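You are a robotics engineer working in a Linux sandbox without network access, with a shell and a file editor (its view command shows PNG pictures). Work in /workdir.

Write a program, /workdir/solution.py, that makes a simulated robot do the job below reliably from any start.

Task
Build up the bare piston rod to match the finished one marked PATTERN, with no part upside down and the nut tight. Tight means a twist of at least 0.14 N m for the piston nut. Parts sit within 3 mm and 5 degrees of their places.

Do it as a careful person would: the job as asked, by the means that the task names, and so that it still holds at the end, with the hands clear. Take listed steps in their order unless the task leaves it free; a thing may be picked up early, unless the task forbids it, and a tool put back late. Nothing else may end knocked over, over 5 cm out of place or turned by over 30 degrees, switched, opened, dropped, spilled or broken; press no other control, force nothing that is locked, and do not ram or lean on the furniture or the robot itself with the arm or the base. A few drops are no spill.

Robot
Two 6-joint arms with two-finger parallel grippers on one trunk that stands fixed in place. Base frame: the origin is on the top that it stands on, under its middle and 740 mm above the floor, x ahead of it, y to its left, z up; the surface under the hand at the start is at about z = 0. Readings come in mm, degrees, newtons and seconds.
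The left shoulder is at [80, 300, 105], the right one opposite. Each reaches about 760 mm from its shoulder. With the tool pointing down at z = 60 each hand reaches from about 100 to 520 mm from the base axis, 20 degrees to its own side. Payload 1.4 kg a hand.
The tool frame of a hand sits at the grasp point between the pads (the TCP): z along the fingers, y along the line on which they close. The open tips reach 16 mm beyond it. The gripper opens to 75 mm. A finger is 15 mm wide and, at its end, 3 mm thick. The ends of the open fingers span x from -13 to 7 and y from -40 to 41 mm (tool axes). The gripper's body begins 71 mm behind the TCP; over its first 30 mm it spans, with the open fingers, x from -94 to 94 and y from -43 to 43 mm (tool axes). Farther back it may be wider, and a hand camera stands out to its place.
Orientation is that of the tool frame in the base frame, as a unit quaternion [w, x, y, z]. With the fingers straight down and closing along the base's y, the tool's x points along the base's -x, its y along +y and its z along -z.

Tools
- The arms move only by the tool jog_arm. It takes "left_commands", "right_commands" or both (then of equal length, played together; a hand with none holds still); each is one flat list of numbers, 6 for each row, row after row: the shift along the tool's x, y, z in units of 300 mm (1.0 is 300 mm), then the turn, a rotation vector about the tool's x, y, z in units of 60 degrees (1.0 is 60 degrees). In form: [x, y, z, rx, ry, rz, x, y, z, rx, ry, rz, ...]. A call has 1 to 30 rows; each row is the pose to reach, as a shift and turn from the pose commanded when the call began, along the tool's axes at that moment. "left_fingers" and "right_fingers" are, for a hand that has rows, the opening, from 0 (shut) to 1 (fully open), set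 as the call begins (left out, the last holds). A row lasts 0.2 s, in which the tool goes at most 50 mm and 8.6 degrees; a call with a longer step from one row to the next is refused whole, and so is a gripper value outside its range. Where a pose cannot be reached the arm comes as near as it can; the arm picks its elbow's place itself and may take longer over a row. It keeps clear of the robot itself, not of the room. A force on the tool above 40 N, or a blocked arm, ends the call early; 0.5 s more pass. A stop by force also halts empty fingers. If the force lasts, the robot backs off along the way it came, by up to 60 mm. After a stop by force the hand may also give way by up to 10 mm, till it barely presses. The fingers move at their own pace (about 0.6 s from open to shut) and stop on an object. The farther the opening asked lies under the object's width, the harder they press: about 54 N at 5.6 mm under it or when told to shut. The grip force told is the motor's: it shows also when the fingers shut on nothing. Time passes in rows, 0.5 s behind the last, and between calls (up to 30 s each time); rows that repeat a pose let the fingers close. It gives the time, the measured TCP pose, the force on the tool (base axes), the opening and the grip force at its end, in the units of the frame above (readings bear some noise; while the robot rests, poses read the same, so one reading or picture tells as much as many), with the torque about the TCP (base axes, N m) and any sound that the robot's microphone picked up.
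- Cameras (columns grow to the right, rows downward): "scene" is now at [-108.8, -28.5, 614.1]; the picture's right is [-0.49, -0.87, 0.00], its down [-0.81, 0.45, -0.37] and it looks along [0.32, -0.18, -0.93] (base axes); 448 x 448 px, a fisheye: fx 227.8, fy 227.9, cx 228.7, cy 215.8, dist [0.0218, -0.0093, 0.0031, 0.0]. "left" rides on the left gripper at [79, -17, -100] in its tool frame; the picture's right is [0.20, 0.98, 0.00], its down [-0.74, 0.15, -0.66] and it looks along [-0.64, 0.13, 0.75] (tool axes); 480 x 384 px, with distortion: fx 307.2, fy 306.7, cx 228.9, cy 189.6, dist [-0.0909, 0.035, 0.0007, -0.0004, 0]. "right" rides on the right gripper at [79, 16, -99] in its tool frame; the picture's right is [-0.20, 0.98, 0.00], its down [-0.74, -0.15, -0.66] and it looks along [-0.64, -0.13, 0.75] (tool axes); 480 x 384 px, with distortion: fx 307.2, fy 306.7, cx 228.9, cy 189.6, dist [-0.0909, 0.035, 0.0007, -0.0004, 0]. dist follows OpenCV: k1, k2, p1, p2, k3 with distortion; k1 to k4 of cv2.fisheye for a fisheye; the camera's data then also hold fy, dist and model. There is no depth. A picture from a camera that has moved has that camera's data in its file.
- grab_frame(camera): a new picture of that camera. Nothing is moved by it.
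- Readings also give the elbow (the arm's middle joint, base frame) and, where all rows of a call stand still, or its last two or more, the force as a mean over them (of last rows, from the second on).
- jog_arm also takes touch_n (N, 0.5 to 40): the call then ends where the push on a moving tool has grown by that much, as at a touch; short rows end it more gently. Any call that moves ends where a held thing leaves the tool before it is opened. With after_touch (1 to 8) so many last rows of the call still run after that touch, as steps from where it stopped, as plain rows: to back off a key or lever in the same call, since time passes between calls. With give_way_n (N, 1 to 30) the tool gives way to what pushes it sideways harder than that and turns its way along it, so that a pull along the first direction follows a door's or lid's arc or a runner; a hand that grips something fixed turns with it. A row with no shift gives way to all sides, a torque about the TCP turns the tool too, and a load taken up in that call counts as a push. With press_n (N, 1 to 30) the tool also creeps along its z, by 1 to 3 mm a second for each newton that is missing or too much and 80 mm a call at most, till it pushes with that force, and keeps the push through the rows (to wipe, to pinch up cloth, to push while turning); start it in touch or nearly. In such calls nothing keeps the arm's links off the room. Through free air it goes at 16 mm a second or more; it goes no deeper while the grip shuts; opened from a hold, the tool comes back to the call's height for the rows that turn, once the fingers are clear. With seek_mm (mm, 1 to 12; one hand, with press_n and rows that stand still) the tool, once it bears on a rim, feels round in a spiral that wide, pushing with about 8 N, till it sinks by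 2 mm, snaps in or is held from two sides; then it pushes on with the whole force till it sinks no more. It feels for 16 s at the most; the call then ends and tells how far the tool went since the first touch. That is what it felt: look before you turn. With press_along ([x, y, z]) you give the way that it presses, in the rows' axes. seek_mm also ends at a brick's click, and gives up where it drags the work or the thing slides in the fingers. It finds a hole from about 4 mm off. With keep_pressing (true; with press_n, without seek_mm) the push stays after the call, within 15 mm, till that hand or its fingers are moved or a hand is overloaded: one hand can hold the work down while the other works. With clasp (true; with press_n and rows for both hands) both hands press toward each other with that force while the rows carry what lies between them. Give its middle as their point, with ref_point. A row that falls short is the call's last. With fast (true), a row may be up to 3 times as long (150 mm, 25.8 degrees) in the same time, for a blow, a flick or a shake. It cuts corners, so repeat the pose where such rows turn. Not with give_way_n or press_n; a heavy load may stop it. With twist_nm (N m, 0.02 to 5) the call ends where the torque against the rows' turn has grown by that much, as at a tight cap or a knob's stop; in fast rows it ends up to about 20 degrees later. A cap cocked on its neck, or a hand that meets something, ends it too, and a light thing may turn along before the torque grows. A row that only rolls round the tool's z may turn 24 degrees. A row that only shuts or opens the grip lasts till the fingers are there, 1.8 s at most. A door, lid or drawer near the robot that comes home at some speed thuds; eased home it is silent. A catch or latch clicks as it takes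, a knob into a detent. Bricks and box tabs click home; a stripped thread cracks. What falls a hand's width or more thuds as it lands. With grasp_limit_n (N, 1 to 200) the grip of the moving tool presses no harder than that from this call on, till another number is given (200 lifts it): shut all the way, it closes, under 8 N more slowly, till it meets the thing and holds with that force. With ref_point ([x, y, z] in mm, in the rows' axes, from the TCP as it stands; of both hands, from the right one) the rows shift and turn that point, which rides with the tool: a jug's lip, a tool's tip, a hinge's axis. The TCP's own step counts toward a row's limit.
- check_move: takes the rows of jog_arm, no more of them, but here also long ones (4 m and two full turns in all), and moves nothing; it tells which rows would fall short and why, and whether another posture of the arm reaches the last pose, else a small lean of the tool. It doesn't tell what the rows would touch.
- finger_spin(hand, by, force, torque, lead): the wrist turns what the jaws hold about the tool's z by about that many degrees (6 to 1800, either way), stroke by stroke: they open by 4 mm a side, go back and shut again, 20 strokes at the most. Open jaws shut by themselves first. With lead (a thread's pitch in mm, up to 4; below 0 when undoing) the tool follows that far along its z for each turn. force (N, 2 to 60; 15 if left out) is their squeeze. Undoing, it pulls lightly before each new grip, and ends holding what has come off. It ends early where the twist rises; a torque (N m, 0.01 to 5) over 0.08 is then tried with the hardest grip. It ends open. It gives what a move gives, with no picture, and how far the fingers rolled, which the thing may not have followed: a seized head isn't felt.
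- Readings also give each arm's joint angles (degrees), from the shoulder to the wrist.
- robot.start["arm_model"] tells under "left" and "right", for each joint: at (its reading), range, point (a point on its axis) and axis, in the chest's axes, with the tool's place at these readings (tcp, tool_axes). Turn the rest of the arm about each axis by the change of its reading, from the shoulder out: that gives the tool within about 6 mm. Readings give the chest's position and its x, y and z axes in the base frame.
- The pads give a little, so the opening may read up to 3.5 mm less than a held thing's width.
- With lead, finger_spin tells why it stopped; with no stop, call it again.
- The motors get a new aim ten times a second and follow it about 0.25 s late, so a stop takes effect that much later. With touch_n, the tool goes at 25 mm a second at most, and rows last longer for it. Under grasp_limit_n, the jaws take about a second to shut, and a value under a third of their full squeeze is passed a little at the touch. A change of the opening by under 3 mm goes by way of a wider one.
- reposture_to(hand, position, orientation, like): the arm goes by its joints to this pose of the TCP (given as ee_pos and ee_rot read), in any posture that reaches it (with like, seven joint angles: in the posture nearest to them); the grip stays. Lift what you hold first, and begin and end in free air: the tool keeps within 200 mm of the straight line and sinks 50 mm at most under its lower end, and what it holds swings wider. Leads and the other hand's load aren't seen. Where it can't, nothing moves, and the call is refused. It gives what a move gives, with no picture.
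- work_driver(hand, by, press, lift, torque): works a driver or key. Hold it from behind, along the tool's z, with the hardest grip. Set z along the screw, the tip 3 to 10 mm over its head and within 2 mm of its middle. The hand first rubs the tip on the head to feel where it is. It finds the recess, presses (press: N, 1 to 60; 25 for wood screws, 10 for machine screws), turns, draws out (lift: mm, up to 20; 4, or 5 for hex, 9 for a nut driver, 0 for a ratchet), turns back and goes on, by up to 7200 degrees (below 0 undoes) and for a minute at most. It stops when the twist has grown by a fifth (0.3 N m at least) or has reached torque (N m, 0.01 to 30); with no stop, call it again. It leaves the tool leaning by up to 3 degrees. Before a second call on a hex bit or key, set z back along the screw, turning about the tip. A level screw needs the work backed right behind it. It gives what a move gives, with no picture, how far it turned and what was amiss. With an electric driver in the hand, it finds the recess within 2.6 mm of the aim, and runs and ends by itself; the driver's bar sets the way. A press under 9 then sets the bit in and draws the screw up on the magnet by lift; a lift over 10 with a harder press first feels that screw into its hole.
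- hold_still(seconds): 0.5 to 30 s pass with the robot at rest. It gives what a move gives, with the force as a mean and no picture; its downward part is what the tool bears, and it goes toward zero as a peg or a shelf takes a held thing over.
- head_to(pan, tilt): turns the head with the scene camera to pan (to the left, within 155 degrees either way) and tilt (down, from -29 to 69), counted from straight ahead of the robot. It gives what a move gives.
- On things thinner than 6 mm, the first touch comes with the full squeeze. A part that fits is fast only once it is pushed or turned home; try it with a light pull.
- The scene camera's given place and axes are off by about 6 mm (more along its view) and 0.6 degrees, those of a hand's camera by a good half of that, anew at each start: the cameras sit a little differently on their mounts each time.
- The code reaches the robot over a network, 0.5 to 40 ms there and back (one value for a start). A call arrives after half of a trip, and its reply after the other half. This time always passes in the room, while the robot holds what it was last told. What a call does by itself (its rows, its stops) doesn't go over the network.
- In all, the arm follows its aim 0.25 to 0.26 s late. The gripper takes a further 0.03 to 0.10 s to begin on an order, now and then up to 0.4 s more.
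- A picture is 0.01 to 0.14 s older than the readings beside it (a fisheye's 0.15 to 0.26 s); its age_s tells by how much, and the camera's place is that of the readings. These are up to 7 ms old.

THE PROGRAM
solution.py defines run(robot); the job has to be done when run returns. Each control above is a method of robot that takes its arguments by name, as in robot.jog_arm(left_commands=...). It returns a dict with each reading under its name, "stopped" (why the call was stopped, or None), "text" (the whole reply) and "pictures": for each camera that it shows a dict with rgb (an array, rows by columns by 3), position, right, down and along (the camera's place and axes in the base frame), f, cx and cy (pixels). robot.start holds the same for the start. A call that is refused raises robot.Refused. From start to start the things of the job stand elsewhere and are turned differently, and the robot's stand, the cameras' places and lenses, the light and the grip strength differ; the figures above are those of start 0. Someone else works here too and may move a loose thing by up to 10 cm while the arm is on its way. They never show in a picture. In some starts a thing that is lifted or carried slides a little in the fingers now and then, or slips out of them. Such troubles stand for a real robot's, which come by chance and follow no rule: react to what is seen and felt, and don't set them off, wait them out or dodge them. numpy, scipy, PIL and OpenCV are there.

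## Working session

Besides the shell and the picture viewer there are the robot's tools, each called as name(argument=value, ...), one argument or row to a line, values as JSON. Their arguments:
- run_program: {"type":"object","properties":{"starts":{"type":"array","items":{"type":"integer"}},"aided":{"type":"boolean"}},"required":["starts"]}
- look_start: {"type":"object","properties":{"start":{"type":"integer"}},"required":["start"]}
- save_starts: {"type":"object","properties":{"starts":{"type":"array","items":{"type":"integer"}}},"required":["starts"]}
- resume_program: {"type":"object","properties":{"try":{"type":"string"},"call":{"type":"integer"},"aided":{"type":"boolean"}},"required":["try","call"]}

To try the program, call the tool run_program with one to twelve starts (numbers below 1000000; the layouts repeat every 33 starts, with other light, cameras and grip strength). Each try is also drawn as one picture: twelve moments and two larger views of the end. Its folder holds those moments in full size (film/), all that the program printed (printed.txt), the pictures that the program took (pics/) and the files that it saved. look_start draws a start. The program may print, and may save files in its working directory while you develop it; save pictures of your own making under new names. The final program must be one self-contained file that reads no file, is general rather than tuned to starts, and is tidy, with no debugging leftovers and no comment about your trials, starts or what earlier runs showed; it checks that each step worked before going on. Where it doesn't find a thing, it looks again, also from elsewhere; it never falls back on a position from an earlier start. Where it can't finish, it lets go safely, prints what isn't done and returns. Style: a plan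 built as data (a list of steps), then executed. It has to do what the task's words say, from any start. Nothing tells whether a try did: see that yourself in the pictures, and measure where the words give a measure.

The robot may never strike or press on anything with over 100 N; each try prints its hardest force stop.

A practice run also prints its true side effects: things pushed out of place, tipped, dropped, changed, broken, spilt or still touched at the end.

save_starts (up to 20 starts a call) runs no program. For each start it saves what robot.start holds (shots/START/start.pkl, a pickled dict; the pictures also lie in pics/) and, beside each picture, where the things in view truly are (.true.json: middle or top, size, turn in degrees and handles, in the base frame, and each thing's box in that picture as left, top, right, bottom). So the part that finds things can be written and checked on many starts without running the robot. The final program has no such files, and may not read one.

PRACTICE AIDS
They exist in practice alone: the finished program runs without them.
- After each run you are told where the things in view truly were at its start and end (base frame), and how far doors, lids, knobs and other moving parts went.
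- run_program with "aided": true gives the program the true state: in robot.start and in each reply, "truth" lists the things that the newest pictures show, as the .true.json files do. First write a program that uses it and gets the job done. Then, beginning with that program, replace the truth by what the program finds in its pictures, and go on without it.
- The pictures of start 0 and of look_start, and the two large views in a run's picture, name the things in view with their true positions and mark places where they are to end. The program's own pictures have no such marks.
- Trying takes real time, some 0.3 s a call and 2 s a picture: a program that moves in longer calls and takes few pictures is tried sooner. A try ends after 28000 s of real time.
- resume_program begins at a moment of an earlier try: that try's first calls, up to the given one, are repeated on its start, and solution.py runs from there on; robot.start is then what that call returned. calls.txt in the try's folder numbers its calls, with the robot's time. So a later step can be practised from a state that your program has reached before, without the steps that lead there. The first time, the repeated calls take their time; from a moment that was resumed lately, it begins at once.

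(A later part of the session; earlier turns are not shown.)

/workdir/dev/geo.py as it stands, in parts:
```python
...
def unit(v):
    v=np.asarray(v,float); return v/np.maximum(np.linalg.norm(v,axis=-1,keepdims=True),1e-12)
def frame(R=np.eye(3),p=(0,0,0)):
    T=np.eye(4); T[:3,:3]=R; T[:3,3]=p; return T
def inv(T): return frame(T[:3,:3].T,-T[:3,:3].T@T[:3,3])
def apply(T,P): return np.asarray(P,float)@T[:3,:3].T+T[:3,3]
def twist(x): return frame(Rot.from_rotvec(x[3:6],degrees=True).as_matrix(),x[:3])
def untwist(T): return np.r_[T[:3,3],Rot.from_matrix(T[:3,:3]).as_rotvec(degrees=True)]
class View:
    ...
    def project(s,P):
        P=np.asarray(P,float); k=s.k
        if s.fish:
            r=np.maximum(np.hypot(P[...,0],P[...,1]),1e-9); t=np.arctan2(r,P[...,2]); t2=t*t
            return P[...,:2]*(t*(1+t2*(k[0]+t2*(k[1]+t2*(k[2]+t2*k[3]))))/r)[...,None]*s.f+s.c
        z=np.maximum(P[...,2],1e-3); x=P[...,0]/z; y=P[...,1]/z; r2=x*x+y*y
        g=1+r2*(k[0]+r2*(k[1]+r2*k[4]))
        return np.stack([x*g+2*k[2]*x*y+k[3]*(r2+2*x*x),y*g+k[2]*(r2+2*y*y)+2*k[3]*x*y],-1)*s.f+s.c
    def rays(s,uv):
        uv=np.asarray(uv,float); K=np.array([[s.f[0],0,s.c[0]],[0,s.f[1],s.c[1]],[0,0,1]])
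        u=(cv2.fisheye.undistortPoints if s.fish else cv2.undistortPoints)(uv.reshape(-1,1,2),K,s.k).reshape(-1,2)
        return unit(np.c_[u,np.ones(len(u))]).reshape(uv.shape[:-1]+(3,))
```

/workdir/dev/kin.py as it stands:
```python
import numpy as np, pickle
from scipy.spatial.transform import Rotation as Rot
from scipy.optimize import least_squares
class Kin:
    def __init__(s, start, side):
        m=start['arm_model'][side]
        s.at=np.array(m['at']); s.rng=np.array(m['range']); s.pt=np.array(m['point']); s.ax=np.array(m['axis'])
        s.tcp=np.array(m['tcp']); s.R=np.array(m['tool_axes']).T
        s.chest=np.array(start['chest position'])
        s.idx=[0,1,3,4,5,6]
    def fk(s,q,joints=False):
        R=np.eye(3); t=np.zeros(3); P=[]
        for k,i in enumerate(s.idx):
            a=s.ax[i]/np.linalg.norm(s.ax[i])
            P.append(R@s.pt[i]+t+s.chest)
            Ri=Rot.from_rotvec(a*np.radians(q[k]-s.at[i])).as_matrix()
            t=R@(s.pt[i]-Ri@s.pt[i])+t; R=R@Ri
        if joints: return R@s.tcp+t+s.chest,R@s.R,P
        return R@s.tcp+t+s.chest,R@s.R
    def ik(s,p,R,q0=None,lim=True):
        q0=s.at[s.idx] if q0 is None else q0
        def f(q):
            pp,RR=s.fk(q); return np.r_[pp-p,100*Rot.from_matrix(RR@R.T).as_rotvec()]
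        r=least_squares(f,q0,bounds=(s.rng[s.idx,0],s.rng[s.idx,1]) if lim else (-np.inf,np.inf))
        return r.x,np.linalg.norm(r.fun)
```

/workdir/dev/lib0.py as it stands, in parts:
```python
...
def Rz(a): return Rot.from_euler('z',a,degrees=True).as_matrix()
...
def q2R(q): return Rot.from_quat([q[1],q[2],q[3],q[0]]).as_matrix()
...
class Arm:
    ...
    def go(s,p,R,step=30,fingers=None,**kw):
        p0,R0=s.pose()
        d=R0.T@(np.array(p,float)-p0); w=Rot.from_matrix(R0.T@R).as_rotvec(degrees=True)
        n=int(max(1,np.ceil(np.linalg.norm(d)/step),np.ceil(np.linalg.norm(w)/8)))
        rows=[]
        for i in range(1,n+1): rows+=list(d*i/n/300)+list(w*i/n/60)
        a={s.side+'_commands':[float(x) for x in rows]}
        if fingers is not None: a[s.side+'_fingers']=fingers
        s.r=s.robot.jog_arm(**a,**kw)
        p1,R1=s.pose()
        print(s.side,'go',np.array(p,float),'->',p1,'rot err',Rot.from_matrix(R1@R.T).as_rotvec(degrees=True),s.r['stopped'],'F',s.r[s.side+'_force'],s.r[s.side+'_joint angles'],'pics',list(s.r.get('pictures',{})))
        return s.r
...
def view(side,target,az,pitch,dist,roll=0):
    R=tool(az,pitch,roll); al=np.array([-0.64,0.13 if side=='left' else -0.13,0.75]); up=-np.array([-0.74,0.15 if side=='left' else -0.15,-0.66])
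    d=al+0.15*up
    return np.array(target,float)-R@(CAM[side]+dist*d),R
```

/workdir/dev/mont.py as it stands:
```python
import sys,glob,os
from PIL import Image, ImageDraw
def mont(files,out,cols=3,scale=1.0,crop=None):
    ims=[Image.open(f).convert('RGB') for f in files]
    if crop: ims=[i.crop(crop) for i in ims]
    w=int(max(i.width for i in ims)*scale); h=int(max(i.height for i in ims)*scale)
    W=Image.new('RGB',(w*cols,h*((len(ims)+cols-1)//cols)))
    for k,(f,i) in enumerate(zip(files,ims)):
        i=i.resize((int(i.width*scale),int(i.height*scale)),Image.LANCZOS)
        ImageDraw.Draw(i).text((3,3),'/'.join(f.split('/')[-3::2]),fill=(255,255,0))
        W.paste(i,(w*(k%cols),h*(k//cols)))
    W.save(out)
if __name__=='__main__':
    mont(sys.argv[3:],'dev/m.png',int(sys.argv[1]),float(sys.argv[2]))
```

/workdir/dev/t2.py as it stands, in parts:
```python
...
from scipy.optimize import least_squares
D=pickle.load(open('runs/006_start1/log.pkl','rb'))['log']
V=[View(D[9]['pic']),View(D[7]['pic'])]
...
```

```bash
cd /workdir; cat >> dev/geo.py <<'EOF'

class Shape:
    """A body made of upright prisms and cylinders, with the edges that a camera sees on it."""
    def __init__(s,step=2.5):
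        s.step=step; s.P=np.zeros((0,3)); s.D=np.zeros((0,3)); s.id=np.zeros(0,int); s.solids=[]; s.cyls=[]; s.holes=[]; s.n=0
    def _add(s,P,D):
        s.P=np.r_[s.P,P]; s.D=np.r_[s.D,np.broadcast_to(D,P.shape)]; s.id=np.r_[s.id,np.full(len(P),s.n)]; s.n+=1
    def line(s,a,b,n=None):
        a,b=np.array(a,float),np.array(b,float); n=n or max(1,int(round(np.linalg.norm(b-a)/s.step)))
        s._add(a+(b-a)*((np.arange(n)+1)/(n+1))[:,None],unit(b-a)); return s
    def circle(s,r,z,x=0,y=0,n=None):
        t=np.linspace(0,2*np.pi,n or max(8,int(round(2*np.pi*r/s.step))),endpoint=False)
        s._add(np.c_[x+r*np.cos(t),y+r*np.sin(t),np.full(len(t),z)],np.c_[-np.sin(t),np.cos(t),0*t]); return s
    def solid(s,poly,z0,z1):
        poly=np.array(poly,float); e=np.roll(poly,-1,0)-poly; n=unit(np.c_[e[:,1],-e[:,0],0*e[:,0]])
        s.solids.append((np.r_[n,[[0,0,1],[0,0,-1]]],np.r_[(n[:,:2]*poly).sum(1),z1,-z0])); return s
    def prism(s,poly,z0,z1,n=None):
        for a,b in zip(poly,np.roll(poly,-1,0)):
            s.line([*a,z0],[*b,z0],n); s.line([*a,z1],[*b,z1],n); s.line([*a,z0],[*a,z1],n and n//2)
        return s.solid(poly,z0,z1)
    def box(s,x0,x1,y0,y1,z0,z1,n=None): return s.prism([(x0,y0),(x1,y0),(x1,y1),(x0,y1)],z0,z1,n)
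    def cylinder(s,r,z0,z1,rims=(1,1),sides=True,n=None):
        for z,on in zip((z0,z1),rims):
            if on: s.circle(r,z,n=n)
        t=np.linspace(0,2*np.pi,24,endpoint=False)
        if sides: s.cyls.append((r,z0,z1,n//2 if n else max(2,int(round((z1-z0)/s.step)))))
        return s.solid(np.c_[r*np.cos(t),r*np.sin(t)],z0,z1)
    def hides(s,eye,P,margin=0.3):
        hid=np.zeros(len(P),bool); d=P-eye
        for N,c in s.solids:
            a=d@N.T; b=c-margin-N@eye; t=b/np.where(np.abs(a)<1e-9,1e-9,a)
            hid|=np.maximum(np.where(a<0,t,-9).max(1),0)<np.minimum(np.where(a>=0,t,9).min(1),1)
        return hid
    def all_edges(s,eye):
        P,D,I=[s.P],[s.D],[s.id]; d=max(np.hypot(*eye[:2]),1e-6); az=np.arctan2(eye[1],eye[0])
        for k,(r,z0,z1,n) in enumerate(s.cyls):
            for j,sg in enumerate((-1,1)):
                t=az+sg*np.arccos(min(r/d,1)); z=z0+(z1-z0)*(np.arange(n)+1)/(n+1)
                P.append(np.c_[np.full(n,r*np.cos(t)),np.full(n,r*np.sin(t)),z]); D.append(np.tile([0,0,1.],(n,1))); I.append(np.full(n,s.n+2*k+j))
        return np.vstack(P),np.vstack(D),np.concatenate(I)
    def edges(s,eye):
        P,D,I=s.all_edges(eye); ok=~s.hides(eye,P)
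        return P[ok],D[ok],I[ok]

def prep(view):
    if not hasattr(view,'grad'):
        im=cv2.GaussianBlur(view.rgb.astype(np.float32),(0,0),0.6)
        g=im.mean(2); im=np.dstack([g,im[...,0]-im[...,2],im[...,1]-(im[...,0]+im[...,2])/2])
        view.grad=np.dstack([cv2.Sobel(im,cv2.CV_32F,1,0,scale=1/8),cv2.Sobel(im,cv2.CV_32F,0,1,scale=1/8)])
    return view.grad
def sample(img,uv):
    sh=uv.shape[:-1]; m=uv.reshape(sh[0],-1,2).astype(np.float32)
    return cv2.remap(img,m[...,0],m[...,1],cv2.INTER_CUBIC,borderMode=cv2.BORDER_CONSTANT).reshape(sh+img.shape[2:])
def image_edges(view,T,P,D):
    uv=view.project(apply(T,P)); t=unit(view.project(apply(T,P+0.1*D))-uv)
    return uv,np.c_[-t[:,1],t[:,0]]
def search(view,uv,n,reach):
    G=prep(view); s=np.arange(-reach-1,reach+1.01,0.25); t=np.c_[n[:,1],-n[:,0]]
    pts=uv[:,None,None]+s[None,:,None,None]*n[:,None,None]+np.array([-1,0,1.])[None,None,:,None]*t[:,None,None]
    gx=sample(np.ascontiguousarray(G[...,:3]),pts).mean(2); gy=sample(np.ascontiguousarray(G[...,3:]),pts).mean(2)
    m=np.linalg.norm(gx*n[:,0,None,None]+gy*n[:,1,None,None],axis=2)
    across=np.linalg.norm(gx*t[:,0,None,None]+gy*t[:,1,None,None],axis=2)
    peak=(m[:,1:-1]>=m[:,:-2])&(m[:,1:-1]>m[:,2:])&(across[:,1:-1]<0.6*m[:,1:-1])
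    score=peak*np.minimum(m[:,1:-1],25)*np.exp(-0.5*(s[1:-1]/(0.7*reach))**2)
    j=score.argmax(1)+1; i=np.arange(len(uv)); a,b,c=m[i,j-1],m[i,j],m[i,j+1]
    off=s[j]+0.25*np.clip(0.5*(a-c)/np.minimum(a-2*b+c,-1e-6),-1,1)
    return off,np.where(score.max(1)>0,np.clip((b-2)/8,0,1),0)
def shift_search(view,uv,n,reach,stride=1):
    G=prep(view)
    if not hasattr(view,'oriented'):
        out=[]
        for a in np.arange(8)*np.pi/8:
            m=np.linalg.norm(G[...,:3]*np.cos(a)+G[...,3:]*np.sin(a),axis=2); x=np.linalg.norm(-G[...,:3]*np.sin(a)+G[...,3:]*np.cos(a),axis=2)
            e=np.clip((m-1.2*x)/12,0,1).astype(np.float32)
            out.append(cv2.GaussianBlur(e,(0,0),1.2)-0.7*cv2.GaussianBlur(e,(0,0),5))
        view.oriented=np.array(out)
    O=np.pad(view.oriented,((0,0),(2*reach,)*2,(2*reach,)*2)); b=np.round(np.arctan2(n[:,1],n[:,0])/(np.pi/8)).astype(int)%8
    S=np.zeros((2*reach+1,)*2,np.float32)
    for (u,v),k in zip(np.round(uv).astype(int),b):
        if -reach<=u<view.w+reach and -reach<=v<view.h+reach: S+=O[k,v+reach:v+3*reach+1,u+reach:u+3*reach+1]
    j=np.unravel_index(S.argmax(),S.shape)
    return np.array([j[1]-reach,j[0]-reach],float),S.max()/max(len(uv),1)
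def turn_by_pixels(view,T,uv,d):
    a,b=view.rays(np.array([uv,uv+d])); return frame(Rot.from_rotvec(np.cross(a,b)).as_matrix())@T
def usable(view,uv):
    ok=(uv[:,0]>3)&(uv[:,0]<view.w-4)&(uv[:,1]>3)&(uv[:,1]<view.h-4)
    if hasattr(view,'mask'):
        q=np.clip(np.round(uv).astype(int),0,[view.w-1,view.h-1]); ok&=~view.mask[q[:,1],q[:,0]]
    return ok
def refine(view,shape,T,reaches=(5,4,3,2,1.5,1.5),prior=(30,30,30,8,8,8)):
    T0=T
    for reach in reaches:
        P,D,I=shape.edges(inv(T)[:3,3]); uv,n=image_edges(view,T,P,D); ok=usable(view,uv); P,uv,n=P[ok],uv[ok],n[ok]
        off,w=search(view,uv,n,reach)
        J=np.stack([((view.project(apply(T@twist(0.01*e),P))-uv)*n).sum(1)/0.01 for e in np.eye(6)],1)
        x=np.zeros(6); x0=untwist(inv(T0)@T); L=np.diag(1/np.array(prior,float)**2)
        for sc in (reach,reach/2,reach/3):
            W=w/(1+((off-J@x)/sc)**2)**2
            x=np.linalg.solve(J.T@(J*W[:,None])+L,J.T@(W*off)-L@x0)
        T=T@twist(x)
    res=off-J@x
    return T,dict(good=float(np.mean(w*(np.abs(res)<0.8))),n=len(w),uv=uv,nrm=n,res=res,w=w,P=P,H=J.T@(J*W[:,None]))
def draw(view,items,scale=3,box=None):
    im=cv2.resize(view.rgb,None,fx=scale,fy=scale,interpolation=cv2.INTER_CUBIC)
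    for uv,col in items:
        for u,v in uv:
            if abs(u)<2000 and abs(v)<2000: cv2.circle(im,(int(round(((u+.5)*scale-.5)*16)),int(round(((v+.5)*scale-.5)*16))),16,col,-1,cv2.LINE_AA,4)
    if box is not None: im=im[box[1]*scale:box[3]*scale,box[0]*scale:box[2]*scale]
    return im
def sheet(ims,cols,out='/workdir/dev/m.png'):
    h=max(i.shape[0] for i in ims); w=max(i.shape[1] for i in ims); W=np.zeros((h*((len(ims)+cols-1)//cols),w*cols,3),np.uint8)
    for k,i in enumerate(ims): W[h*(k//cols):h*(k//cols)+i.shape[0],w*(k%cols):w*(k%cols)+i.shape[1]]=i
    cv2.imwrite(out,W[...,::-1])
EOF
cat > dev/t3.py <<'EOF'
import sys; sys.path.insert(0,'dev')
from geo import *; from lib0 import *
D=pickle.load(open('runs/006_start1/log.pkl','rb'))['log']
def fixture(d):
    a,b,t,ba,bb,br,c1,c2,e,h,cr,z0,z1,r1,z2,r2,z3,r3,z4=d
    s=Shape().box(-a,a,-b,b,0,t,24).box(-c2,-c1,-e,e,t,h,8).box(c1,c2,-e,e,t,h,8)
    for x in(-ba,ba):
        for y in(-bb,bb): s.circle(br,t,x,y,n=12)
    s.solid([(-8,-14),(8,-14),(8,14),(-8,14)],10,38).solid([(-22,-6),(22,-6),(22,6),(-22,6)],17,30)
    return s.cylinder(cr,z0,z1,n=30).cylinder(r1,z1,z2,(1,1),n=40).cylinder(r2,z2,z3,(0,0),n=30).cylinder(r3,z3,z4,(0,1),n=12)
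d0=np.array([36,45,8,28,37,4.5,8.5,17,18,37,14,38,46,10,135,7,174,6,190.])
if __name__=='__main__':
  S=fixture(d0); ims=[]; out=[]
  for i,l in enumerate(D):
    if l['tag']: continue
    v=View(l['pic']); T=inv(v.T)@frame(p=[322,20,10])
    P,Dr,I=S.edges(inv(T)[:3,3]); best=None
    for roll in (-6,-3,0,3,6):
      for sc in (-12,0,12):
        T1=frame(Rz(roll),[0,0,sc])@T
        uv,n=image_edges(v,T1,P,Dr); dd,s=shift_search(v,uv,n,45)
        if best is None or s>best[0]: best=(s,turn_by_pixels(v,T1,uv.mean(0),dd))
    T,info=refine(v,S,best[1])
    print(i,l['cam'],round(best[0],2),round(info['good'],2),untwist(v.T@T),np.round(np.median(np.abs(info['res'])),2)); out.append((i,T))
    if i in(1,7,10,11,17,22,26,27): ims.append(draw(v,[(info['uv'],(255,0,0))],2,(120,0,360,384)))
  sheet(ims,4); pickle.dump(out,open('dev/poses6.pkl','wb'))
EOF
time python3 dev/t3.py
```

```text
0 left 0.33 0.63 [316.   20.1  36.7  -1.7  -1.6   0.1] 0.42
1 left 0.33 0.63 [313.7  21.2  35.8  -1.9  -1.8   0.1] 0.48
2 left 0.34 0.56 [311.1  23.3  36.3  -2.   -2.1   0.2] 0.54
3 left 0.28 0.56 [312.5  21.5  39.7  -2.1  -0.7  -0.2] 0.7
4 left 0.34 0.57 [310.6  10.1  30.1  -3.   -0.8  -0.1] 0.61
5 left 0.32 0.54 [313.    6.9  28.3  -3.3  -0.8  -0.1] 0.61
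6 left 0.33 0.56 [324.9  33.5  32.4  -1.1  -2.9  -0.5] 0.67
7 left 0.29 0.59 [332.1  41.6  24.6  -0.1  -3.   -0.8] 0.52
8 left 0.27 0.54 [327.6  30.6  30.7  -1.   -2.7  -0.4] 0.7
9 left 0.28 0.35 [325.1  14.2  22.1  -4.4  -4.   -1.3] 1.28
10 left 0.3 0.6 [316.5  20.9  31.8  -1.8  -2.    0.1] 0.52
11 left 0.16 0.46 [337.3   5.2  24.9  -2.8  -2.3   8.1] 0.9
12 left 0.34 0.62 [318.2  18.4  29.8  -1.6  -1.6  -0.1] 0.44
13 left 0.33 0.62 [315.1  11.5  27.2  -1.8  -0.9  -0.1] 0.48
16 right 0.26 0.59 [312.6   0.1  17.2  -3.9   1.6   3.6] 0.57
17 right 0.25 0.55 [314.5  -1.9  14.2  -4.8  -0.7   2.9] 0.63
18 right 0.27 0.52 [315.4  -3.7   9.8  -4.9  -0.6   2.6] 0.72
19 right 0.2 0.52 [321.   -5.4  10.   -4.6   0.1   1.7] 0.73
20 right 0.25 0.58 [318.4   6.3  16.1  -5.3   0.2   2.9] 0.63
21 right 0.25 0.55 [319.5  10.4  17.5  -5.    1.2   3.1] 0.67
22 right 0.26 0.57 [314.1  -0.7  12.9  -2.2   0.3   3.8] 0.64
23 right 0.26 0.56 [317.1  -0.4  17.   -0.6   1.5   4. ] 0.68
24 right 0.17 0.5 [323.7   3.8   8.6  -4.7   0.9   0.7] 0.76
25 right 0.21 0.56 [320.9   4.7  12.2  -4.4   1.    3.4] 0.62
26 right 0.24 0.54 [319.1   2.1  11.5  -4.7   0.3   3.1] 0.7
27 right 0.1 0.55 [342.1  11.2  -2.4  -7.9   2.9  -9. ] 0.67
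28 right 0.22 0.59 [317.4   4.9  16.3  -4.    1.5   3.7] 0.56
29 right 0.26 0.6 [316.9  11.9  18.3  -3.9   1.5   3.7] 0.49
real	0m7.205s
user	0m6.:00s
sys	0m0.276s
```

View /workdir/dev/m.png

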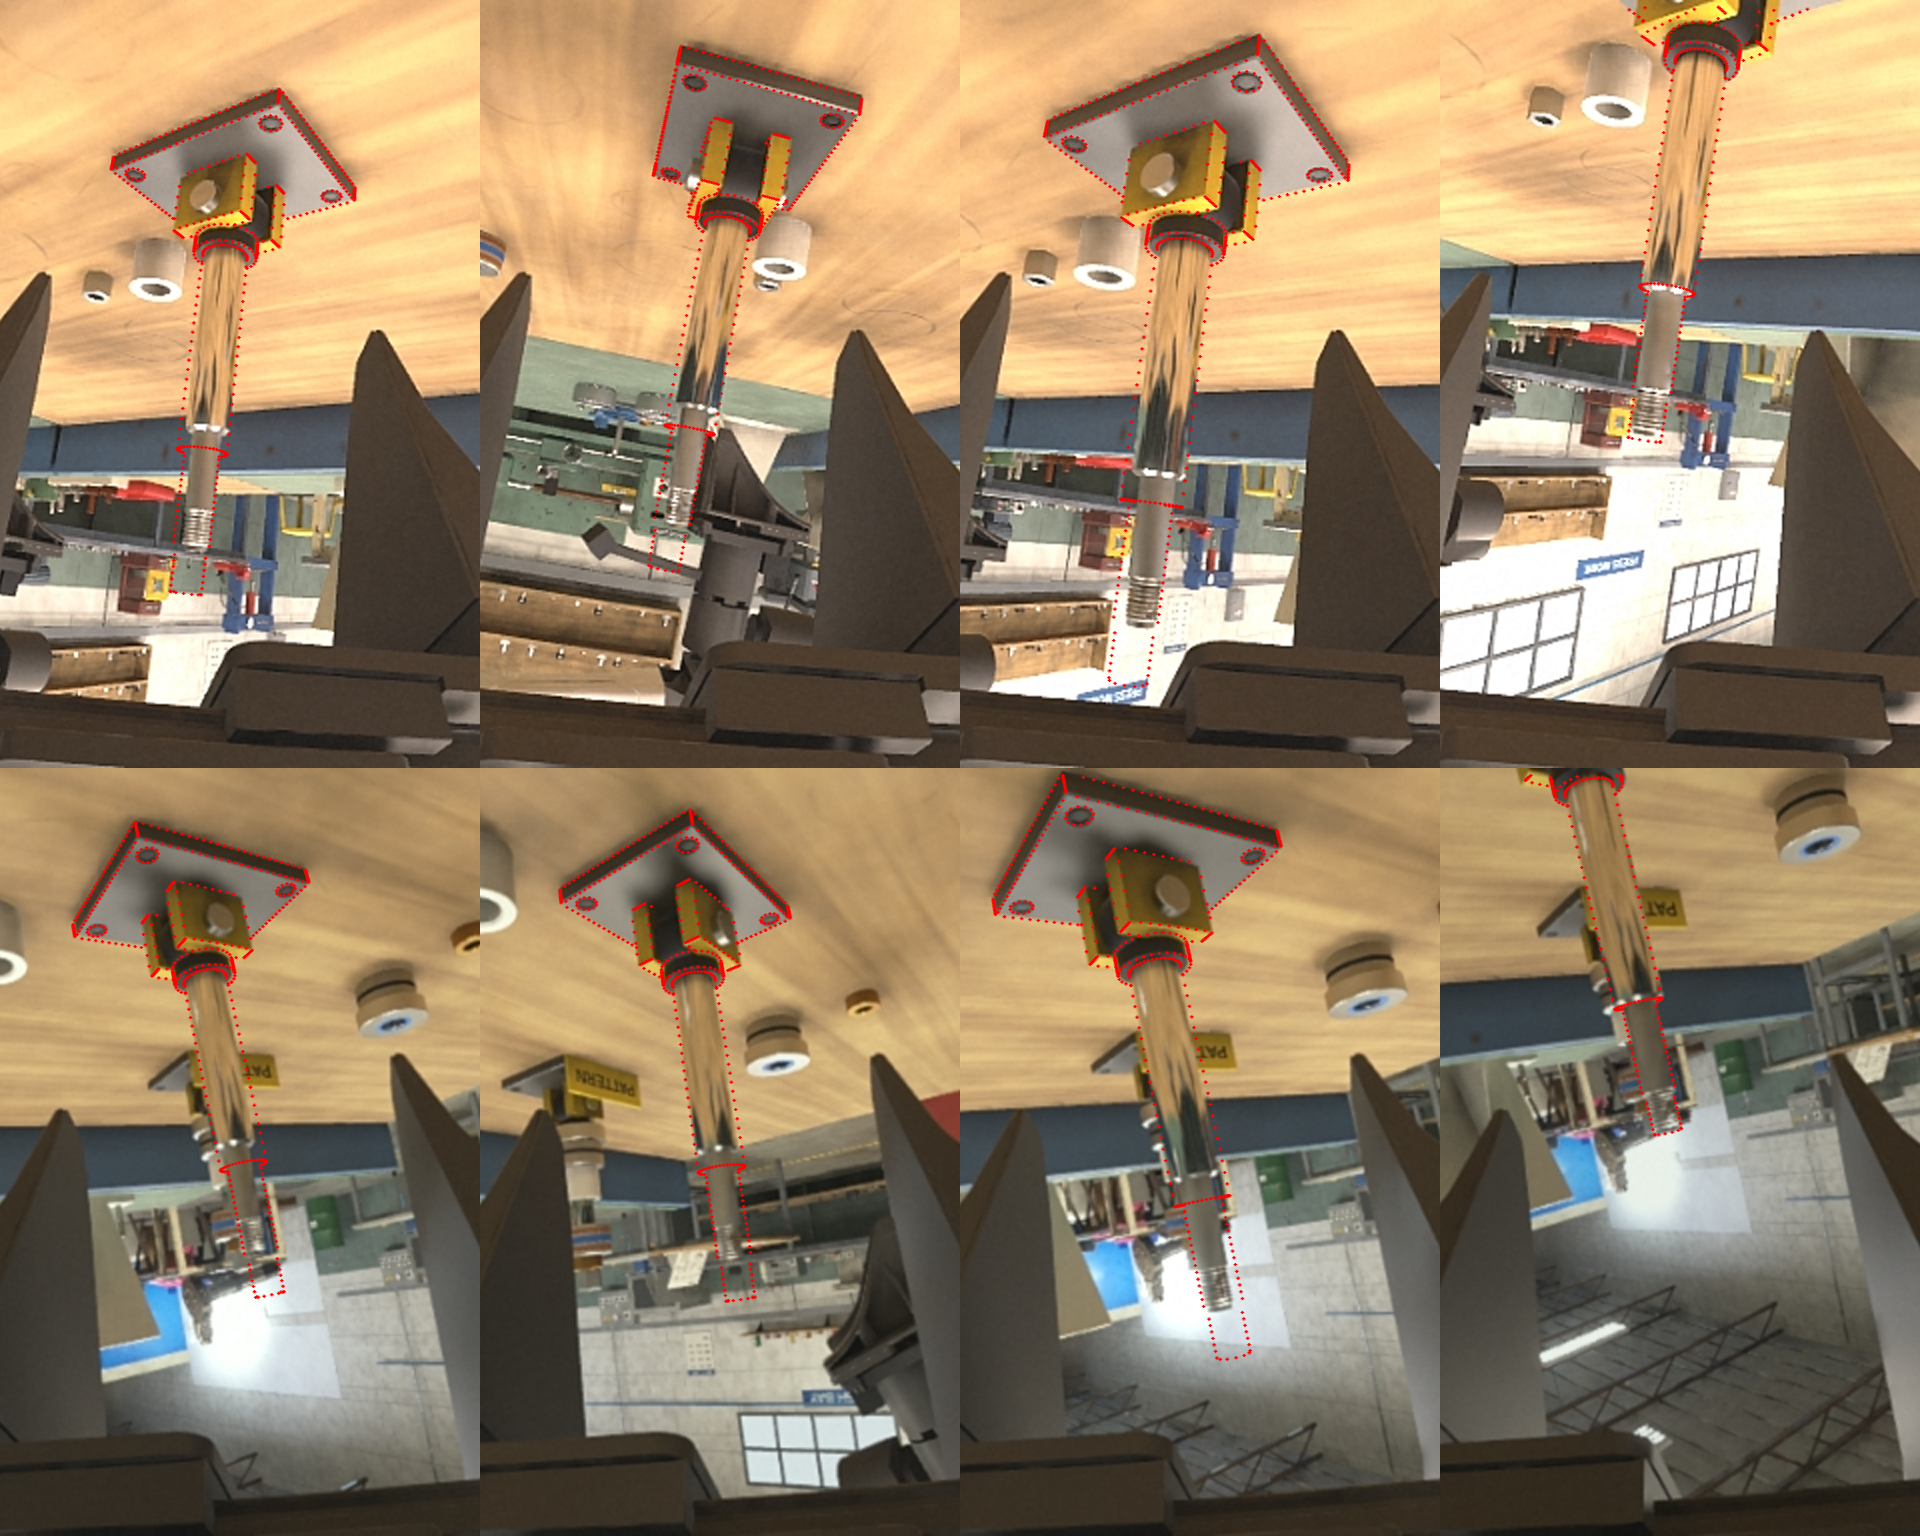

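```bash
cd /workdir; cat > dev/t4.py <<'EOF'
import sys; sys.path.insert(0,'dev')
from geo import *; from lib0 import *
from t3 import fixture,D
np.set_printoptions(precision=2)
poses=[(i,T.copy()) for i,T in pickle.load(open('dev/poses6.pkl','rb')) if i not in(11,27,9,3,19,24,8)]
for i,T in poses: T[:3,3]*=50/45
d=np.array([40,50,9,31,41,5,9.4,19,20,41,15,42,50,10,141,7,179,6,195.])
V={i:View(D[i]['pic']) for i,_ in poses}
def bundle(make,d,poses,V,fixed={},reaches=(5,4,3,2,2,1.5,1.5,1.5),pp=1e-3):
  d=d.copy()
  for reach in reaches:
    S=make(d); Sd=[make(d+0.01*e) for e in np.eye(len(d))]; N=len(d)+6*len(poses); rows=[]; offs=[]; ws=[]
    for k,(i,T) in enumerate(poses):
        v=V[i]; eye=inv(T)[:3,3]; P,Dr,I=S.all_edges(eye); uv,n=image_edges(v,T,P,Dr); ok=~S.hides(eye,P)&usable(v,uv)
        P,uv,n=P[ok],uv[ok],n[ok]; off,w=search(v,uv,n,reach); J=np.zeros((len(P),N))
        for j,s in enumerate(Sd): J[:,j]=((v.project(apply(T,s.all_edges(eye)[0][ok]))-uv)*n).sum(1)/0.01
        for j,e in enumerate(np.eye(6)): J[:,len(d)+6*k+j]=((v.project(apply(T@twist(0.01*e),P))-uv)*n).sum(1)/0.01
        rows.append(J); offs.append(off); ws.append(w)
    J=np.vstack(rows); off=np.concatenate(offs); w=np.concatenate(ws); x=np.zeros(N); L=np.eye(N)*pp
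    for j in fixed: L[j,j]=1e9
    for sc in(reach,reach/2,reach/3):
        W=w/(1+((off-J@x)/sc)**2)**2; x=np.linalg.solve(J.T@(J*W[:,None])+L,J.T@(W*off))
    d+=x[:len(d)]; poses=[(i,T@twist(x[len(d)+6*k:len(d)+6*k+6])) for k,(i,T) in enumerate(poses)]
  print(d,np.median(np.abs(off-J@x)))
  return d,poses
if __name__=='__main__':
  for sel in (lambda i:i<16,lambda i:i>=16,lambda i:True):
    d1,p1=bundle(fixture,d,[p for p in poses if sel(p[0])],V,fixed=[1])
  for i,T in p1: print(i,untwist(V[i].T@T))
  pickle.dump(p1,open('dev/poses6b.pkl','wb'))
  S=fixture(d1); ims=[]
  for i,T in p1:
    if i in(5,10,13,26):
        P,Dr,I=S.edges(inv(T)[:3,3]); uv,n=image_edges(V[i],T,P,Dr); c=int(uv[:,0].mean()); ims.append(draw(V[i],[(uv,(255,0,0))],4,(c-60,0,c+60,350)))
  sheet(ims,4)
EOF
time python3 dev/t4.py
```

```text
[ 39.95  50.     9.52  30.91  41.02   5.02   9.03  18.71  19.98  41.53  14.78  43.67  51.07   9.8  140.79   6.51 178.98   5.42 194.22] 0.26867783570245796
[ 40.07  50.     9.4   30.93  41.05   4.93   8.96  18.87  19.83  41.68  14.73  43.77  51.07   9.86 139.89   6.49 178.98   5.36 193.87] 0.269264074697617
[ 40.08  50.     9.42  30.95  41.03   4.98   9.01  18.85  19.91  41.61  14.76  43.74  51.     9.85 139.91   6.5  178.96   5.4  193.82] 0.2574063274250743
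0 [337.8    3.38  14.04  -2.21  -1.53  -0.03]
1 [336.11   3.49  16.65  -2.41  -1.61  -0.11]
2 [334.96   4.37  19.99  -2.39  -1.66  -0.05]
4 [334.11   3.72  12.29  -2.6   -0.93  -0.04]
5 [335.59   5.16  10.52  -2.84  -1.15  -0.03]
6 [338.62   8.94  13.08  -1.44  -2.57  -0.53]
7 [336.53  14.29   6.83  -0.82  -2.59  -0.73]
10 [335.56   5.89  16.13  -2.18  -1.56  -0.13]
12 [336.16   5.18  10.18  -2.18  -1.59  -0.19]
13 [334.59   5.3    7.58  -2.26  -1.11  -0.21]
16 [335.24  16.74  -8.15  -3.67   1.06   3.52]
17 [337.54  15.81  -8.24  -3.81   0.04   3.44]
18 [340.05  14.76  -9.76  -4.64  -0.14   2.74]
20 [341.88  11.06  -2.97  -4.72   0.7    3.18]
21 [343.2   11.17  -1.36  -4.39   1.11   3.16]
22 [326.48  24.39  -8.12  -2.1    0.76   3.82]
23 [320.14  29.01  -2.13  -0.95   0.98   3.96]
25 [337.94  17.63  -5.44  -3.85   1.09   3.37]
26 [338.66  16.65  -6.35  -4.19   0.48   3.2 ]
28 [335.4   18.08  -5.43  -3.4    1.67   3.8 ]
29 [337.27  18.09  -2.71  -3.31   1.8    3.81]
real	0m7.374s
user	0m9.857s
sys	0m0.325s
```

View /workdir/dev/m.png

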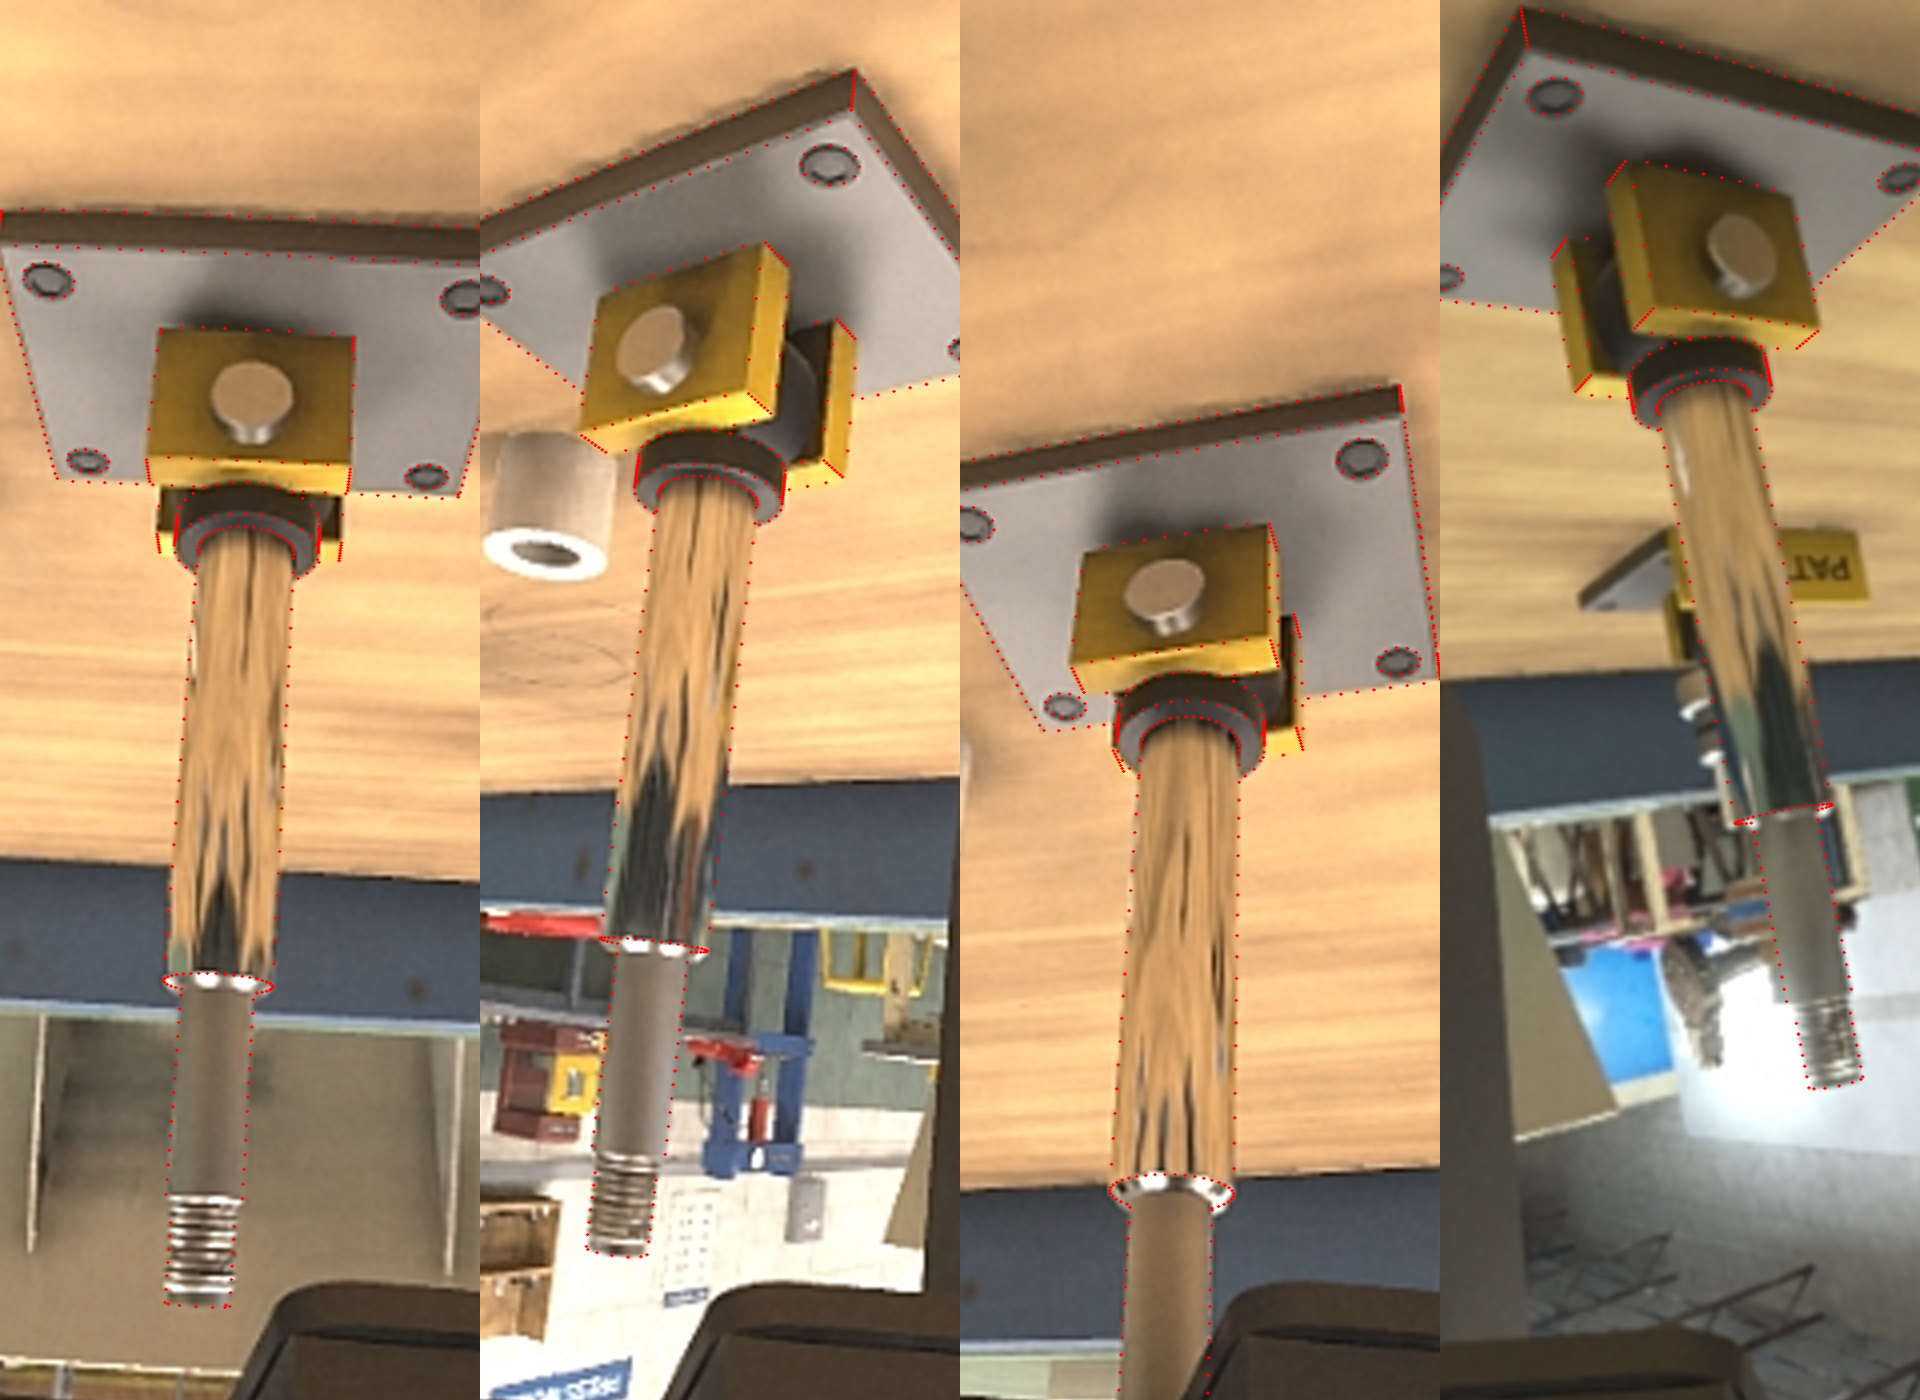

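```bash
cd /workdir
cat > dev/t5.py <<'EOF'
import sys; sys.path.insert(0,'dev')
from geo import *; from lib0 import *; from kin import Kin
from scipy.optimize import least_squares
np.set_printoptions(precision=2)
L=pickle.load(open('runs/006_start1/log.pkl','rb')); D=L['log']; P=pickle.load(open('dev/poses6b.pkl','rb'))
K={s:Kin(L['start'],s) for s in('left','right')}
obs=[]
for i,T in P:
    l=D[i]; s=l['cam']; q=np.array(l['r'][s+'_joint angles'])[[0,1,3,4,5,6]]; Tr=frame(q2R(l['r'][s+'_ee_rot']),l['r'][s+'_ee_pos']); v=View(l['pic'])
    p,R=K[s].fk(q); print(s,untwist(inv(Tr)@frame(R,p)),untwist(inv(Tr)@v.T))
    obs.append((s,q,Tr,v.T,T))
def f(x,show=False):
    F=frame(Rz(x[2]),[x[0],x[1],0]); r=[]
    for s,q,Tr,Tc,T in obs:
        o=x[3:15] if s=='left' else x[15:27]
        p,R=K[s].fk(q); p2,R2=K[s].fk(q+o[:6]); C=frame(R2,p2)@inv(frame(R,p))@Tc@twist(o[6:])
        e=untwist(inv(F@frame(p=[0,0,80]))@C@T@frame(p=[0,0,80]))
        if show: print(s,e)
        r+=list(e/[1,1,1,.3,.3,.3])
    for o in(x[3:15],x[15:27]): r+=list(o/np.r_[[3]*6,[3]*3,[.4]*3])
    return np.array(r)
r=least_squares(f,np.r_[335,10,np.zeros(25)]); f(r.x,True); print(r.x[:3],r.x[3:15],r.x[15:],sep='\n')
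EOF
python3 dev/t5.py
```

```text
left [ 0.25  0.08  0.11 -0.02 -0.06 -0.06] [ 77.31 -15.91 -99.61 -34.38 -28.02  74.69]
left [ 0.03 -0.28 -0.18  0.04  0.01  0.03] [ 76.92 -16.02 -99.18 -34.33 -27.89  74.73]
left [0.02 0.1  0.09 0.09 0.01 0.03] [ 76.97 -15.6  -98.76 -34.25 -27.99  74.73]
left [-0.09 -0.28 -0.19  0.03 -0.06  0.  ] [ 77.25 -16.58 -98.93 -34.34 -27.98  74.81]
left [ 0.13 -0.24 -0.13  0.05 -0.09  0.11] [ 76.84 -16.85 -99.37 -34.34 -28.07  74.77]
left [ 0.58 -0.3   0.05 -0.04  0.08 -0.07] [ 77.61 -15.52 -99.32 -34.34 -27.89  74.72]
left [-0.3   0.01 -0.01 -0.03 -0.   -0.01] [ 77.46 -14.75 -99.81 -34.33 -27.89  74.71]
left [-0.19 -0.17 -0.03 -0.04  0.07 -0.02] [ 76.69 -16.03 -99.3  -34.33 -27.87  74.74]
left [-0.14 -0.19  0.05 -0.06  0.03 -0.1 ] [ 76.76 -16.18 -99.86 -34.37 -27.86  74.72]
left [ 0.32 -0.27 -0.05  0.06 -0.04  0.1 ] [ 77.34 -16.31 -99.82 -34.35 -28.02  74.78]
right [ 0.51  0.11 -0.01  0.04 -0.02 -0.06] [  78.63   17.25 -100.57  -29.55  -36.35   96.82]
right [ 0.19  0.19 -0.06 -0.07 -0.01 -0.  ] [  78.32   16.94 -100.04  -29.57  -36.31   96.86]
right [ 0.88 -0.17  0.11 -0.01  0.06  0.03] [  78.18   16.9  -100.52  -29.61  -36.26   96.88]
right [ 0.58  0.21 -0.09  0.03  0.08  0.03] [  78.29   17.42 -100.98  -29.52  -36.27   96.92]
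right [ 0.76 -0.41 -0.01 -0.01  0.08  0.  ] [  78.9    17.07 -100.97  -29.55  -36.22   96.89]
right [-0.11 -0.14  0.05 -0.06 -0.02 -0.09] [  77.72   16.75 -100.03  -29.58  -36.2    96.85]
right [ 0.21  0.1   0.18  0.02  0.01 -0.01] [ 77.51  16.83 -99.88 -29.55 -36.28  96.84]
right [ 0.38 -0.29  0.32 -0.04  0.01  0.01] [  78.17   16.94 -100.37  -29.6   -36.21   96.86]
right [ 0.05 -0.05  0.12 -0.05  0.09  0.01] [  77.75   16.87 -100.6   -29.49  -36.16   96.84]
right [ 0.24 -0.23  0.67 -0.03 -0.01  0.03] [  78.42   17.04 -100.51  -29.62  -36.24   96.86]
right [ 0.61  0.05  0.4   0.08  0.02 -0.17] [  79.19   17.09 -100.64  -29.55  -36.29   96.75]
left [ 1.34 -0.42  0.61  0.06  0.13  0.17]
left [ 0.43 -0.66  0.19 -0.06 -0.05  0.09]
left [ 0.69 -0.66  0.49  0.1  -0.27  0.16]
left [-0.29 -0.05  0.07  0.19  0.26  0.2 ]
left [ 0.16  0.77  1.04 -0.06  0.14  0.22]
left [-0.02 -0.33 -0.94 -0.27 -0.24 -0.3 ]
left [-0.99  0.47 -1.64 -0.53 -0.02 -0.38]
left [0.15 0.18 0.49 0.07 0.12 0.08]
left [ 0.02  0.4   0.02 -0.    0.17  0.01]
left [-1.57 -0.25  0.22  0.11  0.56 -0.  ]
right [ 1.11  0.27 -0.06 -0.06  0.19 -0.16]
right [ 0.23 -0.08  0.66  0.21 -0.43  0.02]
right [ 0.53  0.08 -0.03 -0.21 -0.08 -0.33]
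right [-1.11  0.25  0.07 -0.08  0.07 -0.24]
right [-0.07 -0.2  -0.1   0.03  0.11 -0.4 ]
right [-0.22  0.62 -0.26  0.41 -0.25  0.41]
right [-1.4   0.02 -1.12  0.18 -0.08  0.68]
right [ 0.93 -0.64 -0.07 -0.15  0.21 -0.16]
right [ 0.2  -0.09  0.59 -0.12  0.03 -0.07]
right [ 0.85 -0.36 -0.13 -0.05  0.43  0.05]
right [-0.99  0.7   0.74  0.03  0.37 -0.03]
[334.65  35.57   2.15]
[-2.69  0.19  0.87  1.85 -0.28 -0.4   2.38 -1.79 -5.32 -0.16  0.14  0.02]
[ 1.57  0.07  0.6  -3.85  0.04  3.18 -2.64 -3.3  -6.49 -0.13 -0.24 -0.02]
```

```bash
cd /workdir
cat > dev/t6.py <<'EOF'
import sys; sys.path.insert(0,'dev')
from geo import *; from lib0 import *
ims=[]
for s in (0,3,6,12,18,19,21,23,25,28,30,31):
    v=View(pickle.load(open(f'shots/{s}/start.pkl','rb'))['pictures']['scene'])
    X,Y=np.meshgrid(np.arange(800,-100,-2.),np.arange(550,-650,-2.),indexing='ij')
    uv=v.project(apply(inv(v.T),np.dstack([X,Y,0*X+10]))).astype(np.float32)
    im=cv2.remap(v.rgb,uv[...,0],uv[...,1],cv2.INTER_CUBIC)
    for x in range(0,800,100):
        for y in range(-600,550,100): cv2.circle(im,((550-y)//2,(800-x)//2),1 if y else 2,(255,0,0),-1)
    cv2.putText(im,str(s),(5,20),0,.7,(255,255,0),2); ims.append(im)
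sheet(ims,3)
EOF
python3 dev/t6.py
```

```text
(no output)
```

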